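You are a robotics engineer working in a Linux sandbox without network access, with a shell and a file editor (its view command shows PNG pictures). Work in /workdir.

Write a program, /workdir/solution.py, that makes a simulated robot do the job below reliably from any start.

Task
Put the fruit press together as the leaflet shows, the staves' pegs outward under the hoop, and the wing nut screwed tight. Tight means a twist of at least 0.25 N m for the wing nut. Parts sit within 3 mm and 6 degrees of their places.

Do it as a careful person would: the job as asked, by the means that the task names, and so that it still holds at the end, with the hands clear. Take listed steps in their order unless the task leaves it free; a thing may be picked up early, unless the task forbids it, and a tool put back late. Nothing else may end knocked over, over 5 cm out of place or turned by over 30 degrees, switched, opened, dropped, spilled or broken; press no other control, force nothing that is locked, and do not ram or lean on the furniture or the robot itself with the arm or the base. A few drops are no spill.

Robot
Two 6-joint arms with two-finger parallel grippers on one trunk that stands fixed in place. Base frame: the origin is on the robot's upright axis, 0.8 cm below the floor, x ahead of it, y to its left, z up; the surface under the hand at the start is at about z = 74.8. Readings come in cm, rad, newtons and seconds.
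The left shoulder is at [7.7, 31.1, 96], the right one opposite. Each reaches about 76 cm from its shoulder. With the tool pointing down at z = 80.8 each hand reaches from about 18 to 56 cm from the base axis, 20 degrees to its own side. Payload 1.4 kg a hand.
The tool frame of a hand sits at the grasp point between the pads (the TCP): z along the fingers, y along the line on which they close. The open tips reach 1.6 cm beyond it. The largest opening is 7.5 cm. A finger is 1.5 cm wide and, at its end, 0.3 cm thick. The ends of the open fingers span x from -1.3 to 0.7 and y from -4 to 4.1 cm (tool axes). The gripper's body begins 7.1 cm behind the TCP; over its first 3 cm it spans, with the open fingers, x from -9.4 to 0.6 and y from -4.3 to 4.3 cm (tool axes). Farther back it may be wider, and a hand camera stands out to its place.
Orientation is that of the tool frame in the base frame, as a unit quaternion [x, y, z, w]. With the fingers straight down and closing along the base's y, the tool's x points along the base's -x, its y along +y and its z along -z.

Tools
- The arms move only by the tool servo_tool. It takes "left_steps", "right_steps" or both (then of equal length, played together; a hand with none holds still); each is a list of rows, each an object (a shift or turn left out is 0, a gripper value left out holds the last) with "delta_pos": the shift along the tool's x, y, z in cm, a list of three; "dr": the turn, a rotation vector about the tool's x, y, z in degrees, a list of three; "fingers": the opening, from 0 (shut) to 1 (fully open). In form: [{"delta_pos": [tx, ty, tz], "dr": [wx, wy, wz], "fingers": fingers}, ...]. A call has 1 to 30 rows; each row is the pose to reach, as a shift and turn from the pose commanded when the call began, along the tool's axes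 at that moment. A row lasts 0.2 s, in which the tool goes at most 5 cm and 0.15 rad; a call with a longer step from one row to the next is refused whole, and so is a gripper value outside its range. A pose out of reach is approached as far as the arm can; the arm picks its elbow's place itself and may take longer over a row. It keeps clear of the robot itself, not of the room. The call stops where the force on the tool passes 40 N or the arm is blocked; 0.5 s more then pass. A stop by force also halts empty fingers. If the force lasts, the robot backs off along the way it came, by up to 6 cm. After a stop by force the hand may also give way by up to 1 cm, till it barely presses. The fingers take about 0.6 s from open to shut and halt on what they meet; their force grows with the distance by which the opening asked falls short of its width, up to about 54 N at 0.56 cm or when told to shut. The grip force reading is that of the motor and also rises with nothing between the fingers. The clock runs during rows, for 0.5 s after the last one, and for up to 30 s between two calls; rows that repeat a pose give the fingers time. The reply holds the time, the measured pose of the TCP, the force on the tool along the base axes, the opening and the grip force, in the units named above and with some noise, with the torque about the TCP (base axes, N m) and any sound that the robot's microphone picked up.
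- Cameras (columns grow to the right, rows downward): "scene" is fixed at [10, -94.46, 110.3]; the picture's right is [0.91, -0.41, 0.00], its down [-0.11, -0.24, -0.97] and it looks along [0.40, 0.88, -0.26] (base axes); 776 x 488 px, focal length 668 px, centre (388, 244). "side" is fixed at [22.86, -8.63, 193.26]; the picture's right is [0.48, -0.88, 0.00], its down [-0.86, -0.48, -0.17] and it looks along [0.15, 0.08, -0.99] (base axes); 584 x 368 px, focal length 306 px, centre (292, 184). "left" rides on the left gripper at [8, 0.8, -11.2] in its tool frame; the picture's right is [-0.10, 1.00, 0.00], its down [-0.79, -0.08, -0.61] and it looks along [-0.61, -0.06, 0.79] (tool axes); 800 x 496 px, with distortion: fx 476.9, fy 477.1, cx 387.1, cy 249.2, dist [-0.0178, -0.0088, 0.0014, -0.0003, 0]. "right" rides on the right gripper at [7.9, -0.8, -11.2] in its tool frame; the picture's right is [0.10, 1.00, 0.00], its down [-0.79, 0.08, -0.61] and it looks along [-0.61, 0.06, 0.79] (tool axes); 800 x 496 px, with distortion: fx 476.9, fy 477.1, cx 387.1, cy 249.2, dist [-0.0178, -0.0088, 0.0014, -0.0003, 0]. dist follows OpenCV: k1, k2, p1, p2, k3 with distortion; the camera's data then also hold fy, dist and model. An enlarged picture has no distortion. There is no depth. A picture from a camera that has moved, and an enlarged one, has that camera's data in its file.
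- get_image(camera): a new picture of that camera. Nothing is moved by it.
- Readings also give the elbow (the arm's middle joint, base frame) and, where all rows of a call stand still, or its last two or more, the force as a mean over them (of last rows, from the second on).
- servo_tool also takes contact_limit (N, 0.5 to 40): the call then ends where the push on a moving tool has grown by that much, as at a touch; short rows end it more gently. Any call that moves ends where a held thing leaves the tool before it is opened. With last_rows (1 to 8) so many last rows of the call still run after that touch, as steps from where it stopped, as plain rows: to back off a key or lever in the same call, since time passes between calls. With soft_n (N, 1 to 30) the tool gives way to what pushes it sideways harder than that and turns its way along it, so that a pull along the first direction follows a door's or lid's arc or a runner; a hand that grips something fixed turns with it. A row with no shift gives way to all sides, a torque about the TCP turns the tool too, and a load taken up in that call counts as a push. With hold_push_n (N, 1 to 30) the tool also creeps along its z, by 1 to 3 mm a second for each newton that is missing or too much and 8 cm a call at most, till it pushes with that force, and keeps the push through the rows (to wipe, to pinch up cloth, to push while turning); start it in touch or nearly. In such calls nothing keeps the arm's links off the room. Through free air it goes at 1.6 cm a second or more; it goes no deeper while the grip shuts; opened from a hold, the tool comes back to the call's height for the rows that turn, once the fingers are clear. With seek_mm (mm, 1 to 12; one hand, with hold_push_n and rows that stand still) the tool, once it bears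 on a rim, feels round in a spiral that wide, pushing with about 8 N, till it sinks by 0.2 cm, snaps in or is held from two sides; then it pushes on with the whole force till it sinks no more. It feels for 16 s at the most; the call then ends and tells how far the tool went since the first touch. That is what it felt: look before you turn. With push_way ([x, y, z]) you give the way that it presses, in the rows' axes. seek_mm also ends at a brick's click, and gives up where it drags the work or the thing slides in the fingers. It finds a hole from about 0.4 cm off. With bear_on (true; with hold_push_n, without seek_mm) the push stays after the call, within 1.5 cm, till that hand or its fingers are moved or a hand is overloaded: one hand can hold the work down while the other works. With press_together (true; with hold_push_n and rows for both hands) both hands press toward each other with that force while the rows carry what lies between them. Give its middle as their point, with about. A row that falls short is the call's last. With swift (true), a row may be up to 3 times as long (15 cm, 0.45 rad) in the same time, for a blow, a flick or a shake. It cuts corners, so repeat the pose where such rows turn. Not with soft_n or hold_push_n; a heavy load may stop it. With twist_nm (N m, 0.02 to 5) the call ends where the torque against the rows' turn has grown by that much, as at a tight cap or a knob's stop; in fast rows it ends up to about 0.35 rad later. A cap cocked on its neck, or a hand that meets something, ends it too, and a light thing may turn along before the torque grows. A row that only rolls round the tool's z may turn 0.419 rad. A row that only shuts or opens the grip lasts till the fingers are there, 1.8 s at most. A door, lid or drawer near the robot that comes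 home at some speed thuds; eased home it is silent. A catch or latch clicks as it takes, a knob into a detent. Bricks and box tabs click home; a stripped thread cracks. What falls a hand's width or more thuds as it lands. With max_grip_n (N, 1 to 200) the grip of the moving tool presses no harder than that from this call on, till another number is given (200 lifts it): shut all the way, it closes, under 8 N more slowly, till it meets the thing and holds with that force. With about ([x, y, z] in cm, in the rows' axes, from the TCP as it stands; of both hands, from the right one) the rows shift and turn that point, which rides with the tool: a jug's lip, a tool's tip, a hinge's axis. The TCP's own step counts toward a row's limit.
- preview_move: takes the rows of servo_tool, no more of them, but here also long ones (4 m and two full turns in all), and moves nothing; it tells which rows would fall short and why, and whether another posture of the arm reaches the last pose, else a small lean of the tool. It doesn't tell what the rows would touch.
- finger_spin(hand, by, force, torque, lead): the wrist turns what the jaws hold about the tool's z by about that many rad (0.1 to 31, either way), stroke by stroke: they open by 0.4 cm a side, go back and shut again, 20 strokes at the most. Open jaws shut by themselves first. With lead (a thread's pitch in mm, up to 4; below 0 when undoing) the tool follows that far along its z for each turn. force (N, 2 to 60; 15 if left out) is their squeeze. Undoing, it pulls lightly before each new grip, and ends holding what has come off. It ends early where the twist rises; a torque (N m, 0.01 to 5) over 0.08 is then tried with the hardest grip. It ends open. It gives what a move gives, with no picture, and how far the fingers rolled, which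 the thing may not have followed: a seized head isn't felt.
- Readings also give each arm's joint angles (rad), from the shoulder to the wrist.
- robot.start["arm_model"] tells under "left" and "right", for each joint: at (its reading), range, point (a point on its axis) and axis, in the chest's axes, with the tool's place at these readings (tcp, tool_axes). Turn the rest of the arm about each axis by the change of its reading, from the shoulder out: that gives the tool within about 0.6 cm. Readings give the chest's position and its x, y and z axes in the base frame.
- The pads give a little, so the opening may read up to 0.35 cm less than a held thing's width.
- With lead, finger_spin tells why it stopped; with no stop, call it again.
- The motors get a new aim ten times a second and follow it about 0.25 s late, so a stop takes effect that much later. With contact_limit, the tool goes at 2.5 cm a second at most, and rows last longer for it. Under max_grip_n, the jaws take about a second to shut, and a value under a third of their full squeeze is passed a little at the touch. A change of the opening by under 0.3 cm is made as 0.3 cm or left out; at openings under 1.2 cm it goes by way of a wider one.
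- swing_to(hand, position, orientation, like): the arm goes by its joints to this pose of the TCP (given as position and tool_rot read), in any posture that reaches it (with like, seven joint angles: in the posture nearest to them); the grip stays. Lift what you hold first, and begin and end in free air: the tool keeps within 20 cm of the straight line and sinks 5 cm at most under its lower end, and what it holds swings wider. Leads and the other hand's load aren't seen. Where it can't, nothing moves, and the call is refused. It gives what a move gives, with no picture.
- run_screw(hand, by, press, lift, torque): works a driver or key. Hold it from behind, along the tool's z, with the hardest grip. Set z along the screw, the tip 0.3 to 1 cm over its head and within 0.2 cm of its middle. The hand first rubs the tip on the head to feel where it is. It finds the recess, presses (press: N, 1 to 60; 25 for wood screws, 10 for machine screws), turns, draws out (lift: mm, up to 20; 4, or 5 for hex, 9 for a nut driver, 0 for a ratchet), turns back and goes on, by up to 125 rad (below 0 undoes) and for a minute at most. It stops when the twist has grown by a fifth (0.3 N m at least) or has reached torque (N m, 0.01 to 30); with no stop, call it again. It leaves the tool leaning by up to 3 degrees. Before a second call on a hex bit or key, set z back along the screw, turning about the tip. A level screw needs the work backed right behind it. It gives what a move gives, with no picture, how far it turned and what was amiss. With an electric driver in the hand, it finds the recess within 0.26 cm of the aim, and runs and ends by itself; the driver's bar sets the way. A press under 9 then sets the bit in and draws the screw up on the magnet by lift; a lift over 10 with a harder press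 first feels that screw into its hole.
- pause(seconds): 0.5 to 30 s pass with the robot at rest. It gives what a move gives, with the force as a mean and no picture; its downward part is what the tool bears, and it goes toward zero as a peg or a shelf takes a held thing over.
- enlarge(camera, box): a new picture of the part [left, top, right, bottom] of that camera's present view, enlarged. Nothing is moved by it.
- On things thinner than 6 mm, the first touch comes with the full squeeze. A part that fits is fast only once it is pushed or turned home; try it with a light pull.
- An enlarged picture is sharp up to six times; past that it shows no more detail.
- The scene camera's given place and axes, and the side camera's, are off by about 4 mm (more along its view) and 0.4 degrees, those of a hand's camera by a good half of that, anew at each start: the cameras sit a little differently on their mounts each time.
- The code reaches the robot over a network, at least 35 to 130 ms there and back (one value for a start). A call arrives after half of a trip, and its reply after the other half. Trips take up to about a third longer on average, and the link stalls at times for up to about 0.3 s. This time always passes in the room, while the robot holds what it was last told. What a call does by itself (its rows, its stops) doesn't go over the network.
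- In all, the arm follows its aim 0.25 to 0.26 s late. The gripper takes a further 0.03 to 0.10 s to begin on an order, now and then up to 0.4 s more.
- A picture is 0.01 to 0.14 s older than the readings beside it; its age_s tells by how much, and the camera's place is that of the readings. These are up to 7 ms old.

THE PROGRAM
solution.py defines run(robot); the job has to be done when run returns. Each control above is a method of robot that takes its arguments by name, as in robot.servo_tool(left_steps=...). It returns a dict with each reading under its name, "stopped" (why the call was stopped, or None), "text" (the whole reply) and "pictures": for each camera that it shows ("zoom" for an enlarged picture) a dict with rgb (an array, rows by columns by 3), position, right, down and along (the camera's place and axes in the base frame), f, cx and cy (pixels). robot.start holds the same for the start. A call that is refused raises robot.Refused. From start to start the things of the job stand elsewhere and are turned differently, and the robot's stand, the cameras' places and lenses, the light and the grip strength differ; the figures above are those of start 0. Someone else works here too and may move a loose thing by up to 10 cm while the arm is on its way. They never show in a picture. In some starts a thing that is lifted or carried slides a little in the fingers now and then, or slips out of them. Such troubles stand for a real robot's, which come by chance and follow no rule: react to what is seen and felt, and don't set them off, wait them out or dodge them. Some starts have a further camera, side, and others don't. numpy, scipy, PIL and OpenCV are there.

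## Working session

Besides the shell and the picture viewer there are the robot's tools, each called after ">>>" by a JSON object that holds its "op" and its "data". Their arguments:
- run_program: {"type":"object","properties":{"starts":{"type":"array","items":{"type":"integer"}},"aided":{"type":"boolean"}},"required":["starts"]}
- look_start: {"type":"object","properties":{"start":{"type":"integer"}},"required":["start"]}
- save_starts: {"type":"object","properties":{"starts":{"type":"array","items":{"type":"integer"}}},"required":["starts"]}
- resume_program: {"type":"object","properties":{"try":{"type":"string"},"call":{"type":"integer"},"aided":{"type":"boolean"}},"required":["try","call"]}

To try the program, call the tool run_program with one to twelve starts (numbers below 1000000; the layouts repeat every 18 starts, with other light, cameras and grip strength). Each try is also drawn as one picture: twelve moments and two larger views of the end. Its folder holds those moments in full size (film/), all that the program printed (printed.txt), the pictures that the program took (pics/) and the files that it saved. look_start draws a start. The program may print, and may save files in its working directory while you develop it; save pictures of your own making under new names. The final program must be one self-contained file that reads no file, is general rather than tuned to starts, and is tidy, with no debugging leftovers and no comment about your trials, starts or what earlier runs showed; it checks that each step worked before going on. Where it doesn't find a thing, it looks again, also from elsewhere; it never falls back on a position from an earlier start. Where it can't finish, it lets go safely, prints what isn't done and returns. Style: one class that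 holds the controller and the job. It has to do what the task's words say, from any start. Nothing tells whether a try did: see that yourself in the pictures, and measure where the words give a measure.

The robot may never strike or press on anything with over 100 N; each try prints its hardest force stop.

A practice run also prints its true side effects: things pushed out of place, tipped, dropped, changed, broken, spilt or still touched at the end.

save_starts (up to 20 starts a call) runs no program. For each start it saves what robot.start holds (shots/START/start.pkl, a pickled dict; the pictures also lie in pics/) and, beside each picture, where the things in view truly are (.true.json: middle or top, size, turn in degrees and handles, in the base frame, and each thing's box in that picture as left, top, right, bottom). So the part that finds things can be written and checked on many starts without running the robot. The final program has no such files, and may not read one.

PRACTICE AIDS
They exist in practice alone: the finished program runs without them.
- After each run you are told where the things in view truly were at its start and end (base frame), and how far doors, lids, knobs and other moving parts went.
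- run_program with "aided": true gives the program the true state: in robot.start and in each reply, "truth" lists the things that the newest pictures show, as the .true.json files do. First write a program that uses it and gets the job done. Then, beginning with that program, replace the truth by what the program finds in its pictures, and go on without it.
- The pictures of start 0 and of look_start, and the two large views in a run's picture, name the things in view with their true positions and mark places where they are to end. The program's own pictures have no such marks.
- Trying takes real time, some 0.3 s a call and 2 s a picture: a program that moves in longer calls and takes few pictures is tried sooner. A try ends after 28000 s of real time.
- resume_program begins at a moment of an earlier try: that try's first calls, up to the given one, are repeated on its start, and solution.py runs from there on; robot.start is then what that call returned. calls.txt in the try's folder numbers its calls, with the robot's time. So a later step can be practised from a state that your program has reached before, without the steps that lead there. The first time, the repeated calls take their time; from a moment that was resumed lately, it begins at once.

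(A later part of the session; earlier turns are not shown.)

```bash
cd /workdir; cat src/f_state.py; sed -n 1,168p src/c_parts.py
```

```text
class Press:
    """The controller and the job."""

    # ------------------------------------------------------------ what is known

    def __init__(self, robot):
        self.robot, self.reply = robot, robot.start
        self.chance = np.random.default_rng(0)
        self.nodes, self.things, self.cameras = [], [], {}
        self.doubt = np.zeros((0, 0))
        self.chest = pose(robot.start["chest position"], np.array(robot.start["chest axes"]).T)
        self.arms = [self.make_arm("left", -1), self.make_arm("right", 1)]
        for name, picture in robot.start["pictures"].items():
            if name not in self.cameras:
                self.cameras[name] = self.add(raised(camera_pose(picture), -TABLE_HEIGHT), None,
                                              [0.6] * 3 + [0.008] * 3)
            camera = self.cameras[name]
            camera.table = camera.green = greenest(make_view(picture).image)
        heights = [node.slot.start + 2 for node in self.nodes
                   if node.parent is None and node.local.ndim == 2]
        self.doubt[np.ix_(heights, heights)] += 0.8 ** 2
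        self.trunk = SimpleNamespace(pose=self.arms[0].base.local, kind=make_kind(
            "trunk", BLACK, [box(*TRUNK, BLACK)], [block(*np.add(TRUNK, both(1)))], spacing=5))
        for kind in ON_THE_TABLE:
            self.things.append(self.add(np.eye(4), None, np.ones(6), kind=kind, lost=True, fit=None,
                                        unseen=0, fumbled=0, mended=0, peg=0, leeway=0.72))
        self.pan, self.table = self.things[0], np.zeros(CELLS[:2])
        self.middle = (CORNER + CELL * CELLS / 2) * (1, 1, 0)
        self.space = self.middle + FIRST_SPACE
        self.read(robot.start)

    def make_arm(self, name, side):
        """An arm, with the ways in which it may truly stand otherwise than it reads."""
        start = self.robot.start
        chain = make_chain(start["arm_model"][name])
        arm = SimpleNamespace(
            name=name, side=side, chain=chain, joints=chain.at, command=chain.at, in_step=True,
            gap=-1.0, load=None, links=[], force=np.zeros(3), friction=np.outer((-1, 1), FRICTION),
            base=self.add(raised(self.chest, -TABLE_HEIGHT), None,
                          [0.8, 0.5, 0.5, 0.008, 0.015, 0.008]),
            offsets=self.add(np.zeros(6), None, [0.012] * 3 + [0.045] * 3),
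            flex=self.add(np.array([0, 0.04, 0.1, 0.4, 0.5, 0]) * DEG, None,
                          np.array([0.001, 0.04, 0.08, 0.3, 0.4, 0.1]) * DEG),
            play=self.add(np.zeros(6), None, PLAY))
        for link, begin, end, radius in chain.rods:
            span = -0.8 * radius, length(end - begin) + 0.8 * radius
            kind = make_kind("link", BLACK, [lathe([(radius, z) for z in span], 8, BLACK)],
                             [column(radius, span)], spacing=3)
            arm.links.append(SimpleNamespace(kind=kind, link=link,
                                             local=facing(begin, end - begin, (0.3, 0.5, 0.8))))
        mount = inverse(self.reading(start, name)) @ camera_pose(start["pictures"][name])
        arm.camera = self.cameras[name] = self.add(mount, arm, [0.2] * 3 + [0.004] * 3)
        return arm

    def add(self, local, parent, spread, **more):
        """Adds six unknowns to the filter: a pose against a parent, or a plain vector."""
        first = len(self.doubt)
        node = SimpleNamespace(local=local, parent=parent, slot=slice(first, first + 6), **more)
        self.nodes.append(node)
        self.doubt = np.pad(self.doubt, (0, 6))
        self.loosen(node, spread)
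        return node

    def loosen(self, node, spread, about=None):
        """Allows that a node has moved by about so much; it turns about a point of its parent."""
        shifts = np.diag(spread) if about is None else lever(node.local[:3, 3] - about) * spread
        self.doubt[node.slot, node.slot] += shifts @ shifts.T

    def attach(self, thing, parent, frame, spread):
        """Starts afresh on a thing: it is at frame and moves with parent."""
        self.doubt[thing.slot], self.doubt[:, thing.slot] = 0, 0
        thing.parent, thing.unseen = parent, 0
        thing.local = frame if parent is None else inverse(parent.pose) @ frame
        self.loosen(thing, spread)
        self.locate(thing)

    def locate(self, node):
        """Works out a node's pose, and how that depends on the unknowns."""
        frame, node.slopes = np.eye(4), np.zeros((6, len(self.doubt)))
        if node.parent is not None:
            frame = node.parent.pose
            node.slopes = lever(frame[:3, :3] @ node.local[:3, 3]) @ node.parent.slopes
        node.slopes[:, node.slot] = np.kron(np.eye(2), frame[:3, :3])
        node.pose = frame @ node.local

    def bend(self, arm, joints):
        """By how much the joints truly stand beyond their readings."""
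        flex = arm.flex.local * weight_torques(arm.chain, joints)
        return arm.offsets.local + arm.play.local + flex

    def refresh(self):
        for arm in self.arms:
            self.locate(arm.base)
            base, joints = arm.base.pose, arm.joints + self.bend(arm, arm.joints)
            moves = base @ link_moves(arm.chain, joints)
            arm.pose = moves[5] @ arm.chain.tool
            for link in arm.links:
                link.pose = moves[link.link] @ link.local
            by_joint = np.kron(np.eye(2), base[:3, :3]) @ jacobian(arm.chain, joints)
            arm.slopes = lever(arm.pose[:3, 3] - base[:3, 3]) @ arm.base.slopes
            arm.slopes[:, arm.offsets.slot] = arm.slopes[:, arm.play.slot] = by_joint
            arm.slopes[:, arm.flex.slot] = by_joint * weight_torques(arm.chain, arm.joints)
        for node in [*self.cameras.values(), *self.things]:
            self.locate(node)

    @staticmethod
    def reading(reply, name):
        return pose(reply[name + "_position"],
                    Rotation.from_quat(reply[name + "_tool_rot"]).as_matrix())

    def read(self, reply):
        """Takes over the readings of a reply."""
        self.reply = reply
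        for arm in self.arms:
            joints = backward(arm.chain, inverse(self.chest) @ self.reading(reply, arm.name))
            kept, arm.joints = np.exp(-np.abs(joints - arm.joints).max() / 0.6), joints
            arm.play.local = arm.play.local * kept
            self.doubt[arm.play.slot] *= kept
            self.doubt[:, arm.play.slot] *= kept
            self.loosen(arm.play, PLAY * np.sqrt(1 - kept ** 2))
            if abs(reply[arm.name + "_width"] - arm.gap) > 0.015:
                arm.gap = reply[arm.name + "_width"]
                arm.kind = SimpleNamespace(shape=gripper_shape(arm.gap, arm.side), size=15,
                                           blocks=HAND_BLOCKS)
        self.refresh()

    def of_kind(self, kind):
        return [thing for thing in self.things if thing.kind is kind]

    def known(self):
        """The things whose places are known."""
        return [thing for thing in self.things
                if not thing.lost and not (thing.parent is self.pan and self.pan.lost)]

    def scenery(self, *left_out):
        """All that may stand in the way, the robot included."""
        things = self.known() + [self.trunk]
        things += [body for arm in self.arms if not among(arm, left_out)
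                   for body in [arm] + arm.links]
        return [thing for thing in things if not among(thing, left_out)]

    # ------------------------------------------------------------ seeing

    def in_front_of(self, camera, *left_out):
        return self.scenery(camera.parent, *left_out) + [camera.parent] * bool(camera.parent)

    def view_of(self, name, picture):
        view, camera = make_view(picture), self.cameras[name]
        tone = table_tone(view.image, camera.green)
        if tone is not None:
            camera.table = tone
        return self.posed(altered(view, camera=camera, table=camera.table, reply=self.reply))

    def posed(self, view):
        """Notes in a view where its camera and the robot's links are."""
        view.pose = view.camera.pose
        view.robot = [altered(body) for body in self.in_front_of(view.camera, *self.things)]
        return view

    def picture(self, name):
        return self.view_of(name, self.robot.get_image(camera=name)["pictures"][name])

    def close_up(self, name, point, height):
        """An enlarged view, some cm high, about a point; None where the camera can't see that."""
        whole = self.robot.start["pictures"][name]
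        size = np.array(whole["rgb"].shape[1::-1])
        lens = SimpleNamespace(pose=self.cameras[name].pose, f=whole["f"], size=size,
                               centre=np.array([whole["cx"], whole["cy"]]))
        pixel, depth = project(lens, point)
        if depth < 5 or not inside(lens, pixel):
            return None
        half = size * np.clip(height * lens.f / depth / size[1], 1 / 6, 0.9) / 2
        middle = np.clip(pixel, half, size - half)
        window = np.rint(np.r_[middle - half, middle + half]).astype(int).tolist()
        return self.view_of(name, self.robot.enlarge(camera=name, box=window)["pictures"]["zoom"])

    def draw(self, view, *left_out):
        view.pose = view.camera.pose
        return render(view, self.in_front_of(view.camera, *left_out), blank(view))

    def against(self, thing, camera):
        """The doubt about a thing's pose against a camera, and how it is tied to the unknowns."""
        slopes = thing.slopes - lever(thing.pose[:3, 3] - camera.pose[:3, 3]) @ camera.slopes
        ties = self.doubt @ slopes.T
        return slopes @ ties + np.diag([1e-4] * 3 + [1e-7] * 3), ties

    def match(self, view, thing, edges):
        """Fits a thing's edges in a view, as far off as the filter allows."""
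        view.pose = view.camera.pose
        doubt, ties = self.against(thing, view.camera)
        return altered(fit_edges(view, thing.pose, edges, doubt), doubt=doubt, ties=ties)

    def learn(self, fit):
        """The filter's update for a fit."""
        gain = fit.ties @ inverse(np.eye(6) + fit.information @ fit.doubt)
        change, settled = gain @ fit.pull, gain @ fit.information @ fit.ties.T
        self.doubt -= (settled + settled.T) / 2
        for node in self.nodes:
            step = change[node.slot]
            node.local = nudged(node.local, step) if node.local.ndim == 2 else node.local + step
        self.refresh()

    def observe(self, view, last=None):
        """Learns from all that shows in a view. Each thing gets its fit, or None if hidden."""
        for rough in (True, True, False):
            drawing, fits = self.draw(view), []
            shown = [(thing, visible_edges(view, drawing, thing)) for thing in self.known()]
            shown.sort(key=lambda pair: (pair[0] is last, -len(pair[1].points)))
            before = self.doubt.copy()
            for thing, edges in shown:
                thing.fit = self.match(view, thing, edges) if len(edges.points) > 20 else None
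                if thing.fit and thing.fit.support > FOUND:
                    self.learn(thing.fit)
                    fits.append(length(thing.fit.step[:3]) + 4 * length(thing.fit.step[3:]))
            if not rough or max(fits, default=0) < 0.5:
                break
            self.doubt += 0.15 * (before - self.doubt)
        for thing, _ in shown:
            if thing.fit and thing.fit.weight > 0.15:
                thing.unseen = thing.unseen + 1 if thing.fit.support < 0.3 else 0
        self.posed(view)
        self.note("   fits", [(t.kind.name[:3], round(float(t.fit.support), 2), round(float(t.fit.weight), 2)) for t, _ in shown if t.fit and t.parent is None and (t is self.pan or t.fit.support < 0.5)], level=3)  # DEV
        self.debug(view)  # DEV

# ---------------------------------------------------------------- the things on the table

def both(size):
    return -size, size


def rectangle(x, y, z):
    return [(x, y, z), (-x, y, z), (-x, -y, z), (x, -y, z)]


def rest_poses(shape, twins):
    """The ways in which a shape can lie on the table, upright first; its origin is its middle."""
    planes, rests = ConvexHull(shape.corners).equations, []
    for plane in sorted(planes, key=lambda plane: (plane[2] > -0.9999, -plane[3])):
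        up, height = -plane[:3], -plane[3]
        rest = raised(inverse(facing((0, 0, 0), up, Y if abs(up[1]) < 0.7 else X)), height)
        sole = apply(inverse(rest), [(0.08 * height + 0.05) * level(angle) for angle in circle(8)])
        steady = (sole @ planes[:, :3].T + planes[:, 3]).max() < 1e-6
        if steady and all(old[2, :3] @ twin[:3, :3] @ up < 0.97 for old in rests for twin in twins):
            rests.append(rest)
    return rests


def grips_for(pinches, twins):
    """All ways to hold a part: the tool's pose in its axes, the jaws' gap and a cost."""
    jaws = {}
    for (point, axis, gap, cost), twin, sign in itertools.product(pinches, twins, (-1, 1)):
        frame = twin @ facing(point, X if axis is UP else -UP, sign * axis)
        jaws[tuple(frame[:3, 1::2].round(3).flat)] = frame, gap, cost
    slants = [turn(angle, Y) @ pose(-PAD) for angle in circle(36)]
    tools = np.array([frame @ slant for frame, _, _ in jaws.values() for slant in slants])
    gaps, costs = (np.repeat([jaw[k] for jaw in jaws.values()], len(slants)) for k in (1, 2))
    return SimpleNamespace(tools=tools, gaps=gaps, costs=costs)


def make_kind(name, stuff, solids, blocks, pinches=(), twins=(), mass=0.0, spacing=0.25, tilts=()):
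    """A kind of thing.

    A pinch is a point, the way that the jaws close, their gap and a cost. Twins are the turns that
    leave it the same. From the tilts (degrees and axis), it tips back upright by itself.
    """
    shape, twins = make_shape(solids, spacing), np.array([np.eye(4), *twins])
    tilts = [turn(sign * angle * DEG, axis) for angle, axis in tilts for sign in (-1, 1)]
    some = spread_out(shape.points, 3 * spacing)
    return SimpleNamespace(
        name=name, stuff=stuff, shape=shape, blocks=blocks, twins=twins, mass=mass, riders=(),
        grips=grips_for(pinches, twins[:4]),
        leanings=[raised(tilt, -apply(tilt, shape.corners)[:, 2].min()) for tilt in tilts],
        rests=rest_poses(shape, twins) if mass else [np.eye(4)], size=length(shape.corners).max(),
        outline=shape.points[some], outward=unit(shape.sides[some].sum(1)))


PAD = np.array([-0.35, 0, 0.75])
FLIPS = [turn(np.pi, axis) for axis in (X, Y, UP)]
FLOOR, SLOT_TOP, SPINDLE_TOP, PITCH = 3.0, 4.4, 15.0, 0.175
PLATE_MIDDLE = np.array([0, 2.3, 0.95])


def pan_kind():
    solids = [lathe([(9.36, 2.52), (9.6, 4.16), (9.22, 4.16), (9.1, FLOOR)], 64, RED),
              lathe([(0.6, FLOOR), (0.6, 14.82), (0.48, 14.94)], 16, STEEL),
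              box(both(4.56), both(0.1), (FLOOR, 3.94), RED),
              box(both(1.65), (-12.15, -9.3), (2.52, 2.88), RED)]
    solids += [box((k * 1.36, k * 1.65), (-12.15, -9.3), (2.88, 3.91), RED) for k in (-1, 1)]
    corner = [(4.98, 1.92), (6.69, 1.92), (6.69, 2.77), (6.09, 3.37), (4.88, 2.16)]
    socket = [box(xs, both(1.92), (FLOOR, 4.35), MIRROR, STEEL)
              for xs in ((4.98, 5.31), (6.36, 6.69))]
    socket.append(prism(corner, FLOOR, 4.35, MIRROR, STEEL))
    solids += [placed(turn(angle), solid) for angle in circle(8) for solid in socket]
    blocks = [column(9.6, (0, FLOOR)), column(9.6, (0, 4.2), 0.4), column(7, (0, SLOT_TOP), 2),
              column(0.6, (0, SPINDLE_TOP)), block(both(1.65), (-12.2, -9.4), (2.5, 4))]
    pinches = [(5.5 * UP, level(angle), 1.2, 0) for angle in circle(24)[:12]]
    return make_kind("pan", RED, solids, blocks, pinches, spacing=0.4)


def plate_kind():
    outline = [4.87 * level(angle)[:2] for angle in np.linspace(0.051, np.pi - 0.051, 24)]
    outline += [(-0.74, 0.25), (-0.74, 0.73), (0.74, 0.73), (0.74, 0.25)]
    handle = both(0.67), (1.36, 4.24), (1.37, 3.54)
    solids = [prism(outline, 0.03, 1.37, DARKWOOD), box(*handle, DARKWOOD)]
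    blocks = [block(both(x), (0.25, y), (0, 1.4)) for x, y in ((4.8, 2.2), (4, 3.7), (2.6, 4.8))]
    blocks = np.array(blocks + [block(*handle)]) - np.r_[PLATE_MIDDLE, np.zeros(5)]
    pinches = [((0, 0.7, 2), X, 1.4, 0), ((0, 1.4, 2), X, 1.4, 0.3), ((0, 0.5, 2), Y, 2.9, 1)]
    pinches += [((0, 1.4, 2.4), X, 1.4, 6)] + [((x, 0.2, -0.2), Y, 4.5, 6) for x in both(1.5)]
    return make_kind("half plate", DARKWOOD, [placed(pose(-PLATE_MIDDLE), s) for s in solids],
                     blocks, pinches, mass=0.04, tilts=[(40, X), (50, Y)])


def beech_kind():
    pinches = [((0, 2.3, 1.3), X, 2.2, 0), ((0, 0, 1.3), X, 2.2, 0), ((0, 0, 1.1), Y, 7, 4),
               ((0.3, 0, 0), UP, 4, 0), ((0.3, 2.3, 0), UP, 4, 0.5)]
    return make_kind("beech block", BEECH, [box(both(1.07), both(3.46), both(1.94), BEECH)],
                     [block(both(1.1), both(3.5), both(2))], pinches, FLIPS, 0.045)


def drilled_kind():
    half = [0.68 * level(angle)[:2] for angle in np.linspace(np.pi / 2, -np.pi / 2, 11)]
    half += [(0, -1.68), (3.97, -1.68), (3.97, 1.68), (0, 1.68)]
    solids = [placed(turn(angle), prism(half, -1.75, 1.75, BEECH)) for angle in circle(2)]
    pinches = [((0, 0, 0.6), Y, 3.4, 0), ((2.8, 0, 0.6), Y, 3.4, 1), ((1.8, 0.5, 0), UP, 3.6, 0)]
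    return make_kind("drilled block", BEECH, solids, [block(both(4), both(1.7), both(1.8))],
                     pinches, FLIPS, 0.065)


def stave_kind():
    solids = [loft([rectangle(1.89, 0.5, -4.96), rectangle(1.89, 0.5, 4.37),
                    rectangle(1.65, 0.29, 4.92)], OAK),
              placed(pose((0, 0, 1.73), rot(X * np.pi / 2)),
                     lathe([(0.33, 0.5), (0.33, 1.32)], 12, PEG))]
    blocks = [block(both(1.9), both(0.5), both(5)), block(both(0.33), (-1.35, 0), (1.4, 2.1))]
    pinches = [((0, 0, 3.5), Y, 1, 0), ((0, 0, 3.5), X, 3.8, 1.5), ((0, 0, 0), X, 3.8, 1.5)]
    pinches += [((0, y, 1), X, 3.8, 2) for y in both(0.7)]
    return make_kind("stave", OAK, solids, blocks, pinches, mass=0.03)


def hoop_kind():
    lugs = [((k * 6.9, k * 9.57), both(0.68), both(0.76)) for k in (-1, 1)]
    solids = [lathe([(6.68, -0.78), (7.04, -0.78), (7.04, 0.78), (6.68, 0.78)], 64, BAND, True)]
    solids += [box(*lug, BAND, STEEL) for lug in lugs]
    blocks = [column(7.04, both(0.8), 0.36)] + [block(*lug) for lug in lugs]
    pinches = [((8.4, 0, z), Y, 1.4, 2 * z) for z in (0.25, 0.6)]
    return make_kind("hoop", BAND, solids, blocks, pinches, FLIPS, 0.2, 0.35)


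def disc_kind():
    profile = [(0.64, -0.56), (2.69, -0.56), (2.69, 0.45), (2.59, 0.55), (0.64, 0.55)]
    twins = [turn(angle) @ flip for angle in circle(24) for flip in (np.eye(4), FLIPS[0])]
    return make_kind("disc", BLACK, [lathe(profile, 36, BLACK, True)], [column(2.7, both(0.6))],
                     [((0, 0, z), Y, 5.4, z) for z in (0.45, 0.75)], twins[1:], 0.19, 0.2)


def nut_kind():
    wing = loft([[(x, -y, low), (x, y, low), (x, y, low + 1.5), (x, -y, low + 1.5)]
                 for x, y, low in ((1.2, 0.59, -0.9), (4.37, 0.43, -0.11))], GLOSS)
    profile = [(0.63, -1.47), (1.41, -1.47), (1.41, 0.7), (1.3, 0.86), (0.63, 0.86)]
    hub = lathe(profile, 24, GLOSS, True)
    blocks = [column(1.4, (-1.5, 0.9)), block(both(4.4), both(0.55), (-0.9, 1.4))]
    pinches = [(-0.1 * UP, level(flat * DEG), 2.8, cost)
               for flat, cost in ((67.5, 0), (112.5, 0.8))]
    pinches.append(((0, 0.8, -0.3), UP, 2.3, 2))
    return make_kind("wing nut", RED, [hub, wing, placed(FLIPS[2], wing)], blocks,
                     pinches, FLIPS[2:], 0.12, 0.2, [(30, X)])


def rack_kind():
    ys, zs = [-5.49, -4.09, -2.91, 2.91, 4.09, 5.49], (0, 1.32)
    xs = [-13] + [6.2 * k + x for k in (-1.5, -0.5, 0.5, 1.5) for x in both(1.98)] + [13]
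    solids = [box(both(13), ys[i:i + 2], zs, BEECH) for i in (0, 2, 4)]
    solids += [box(xs[j:j + 2], ys[i:i + 2], zs, BEECH) for i in (1, 3) for j in range(0, 10, 2)]
    solids.append(box(both(12), both(4.5), (0, 0.4), BEECH))
    return make_kind("rack", BEECH, solids, [block(both(13), both(5.5), (0, 1.4))], spacing=0.6)


def leaflet_kind():
    """The leaflet's board, with its origin in the middle of its lower edge."""
    board = both(21), (0, 30), (-0.4, 0)
    stand = block(*board[:2], (-20, 0))
    kind = make_kind("leaflet", PAPER, [box(*board, PAPER)], [stand], spacing=1)
    kind.rests = [raised(turn(60 * DEG, X), 0.4)]
    return kind


PAN, PLATE, BLOCK, DRILLED = pan_kind(), plate_kind(), beech_kind(), drilled_kind()
STAVE, HOOP, DISC, NUT = stave_kind(), hoop_kind(), disc_kind(), nut_kind()
RACK, LEAFLET = rack_kind(), leaflet_kind()
ON_THE_TABLE = [PAN, RACK, LEAFLET, DRILLED, HOOP, DISC, NUT] + [PLATE, BLOCK] * 2 + [STAVE] * 8
```

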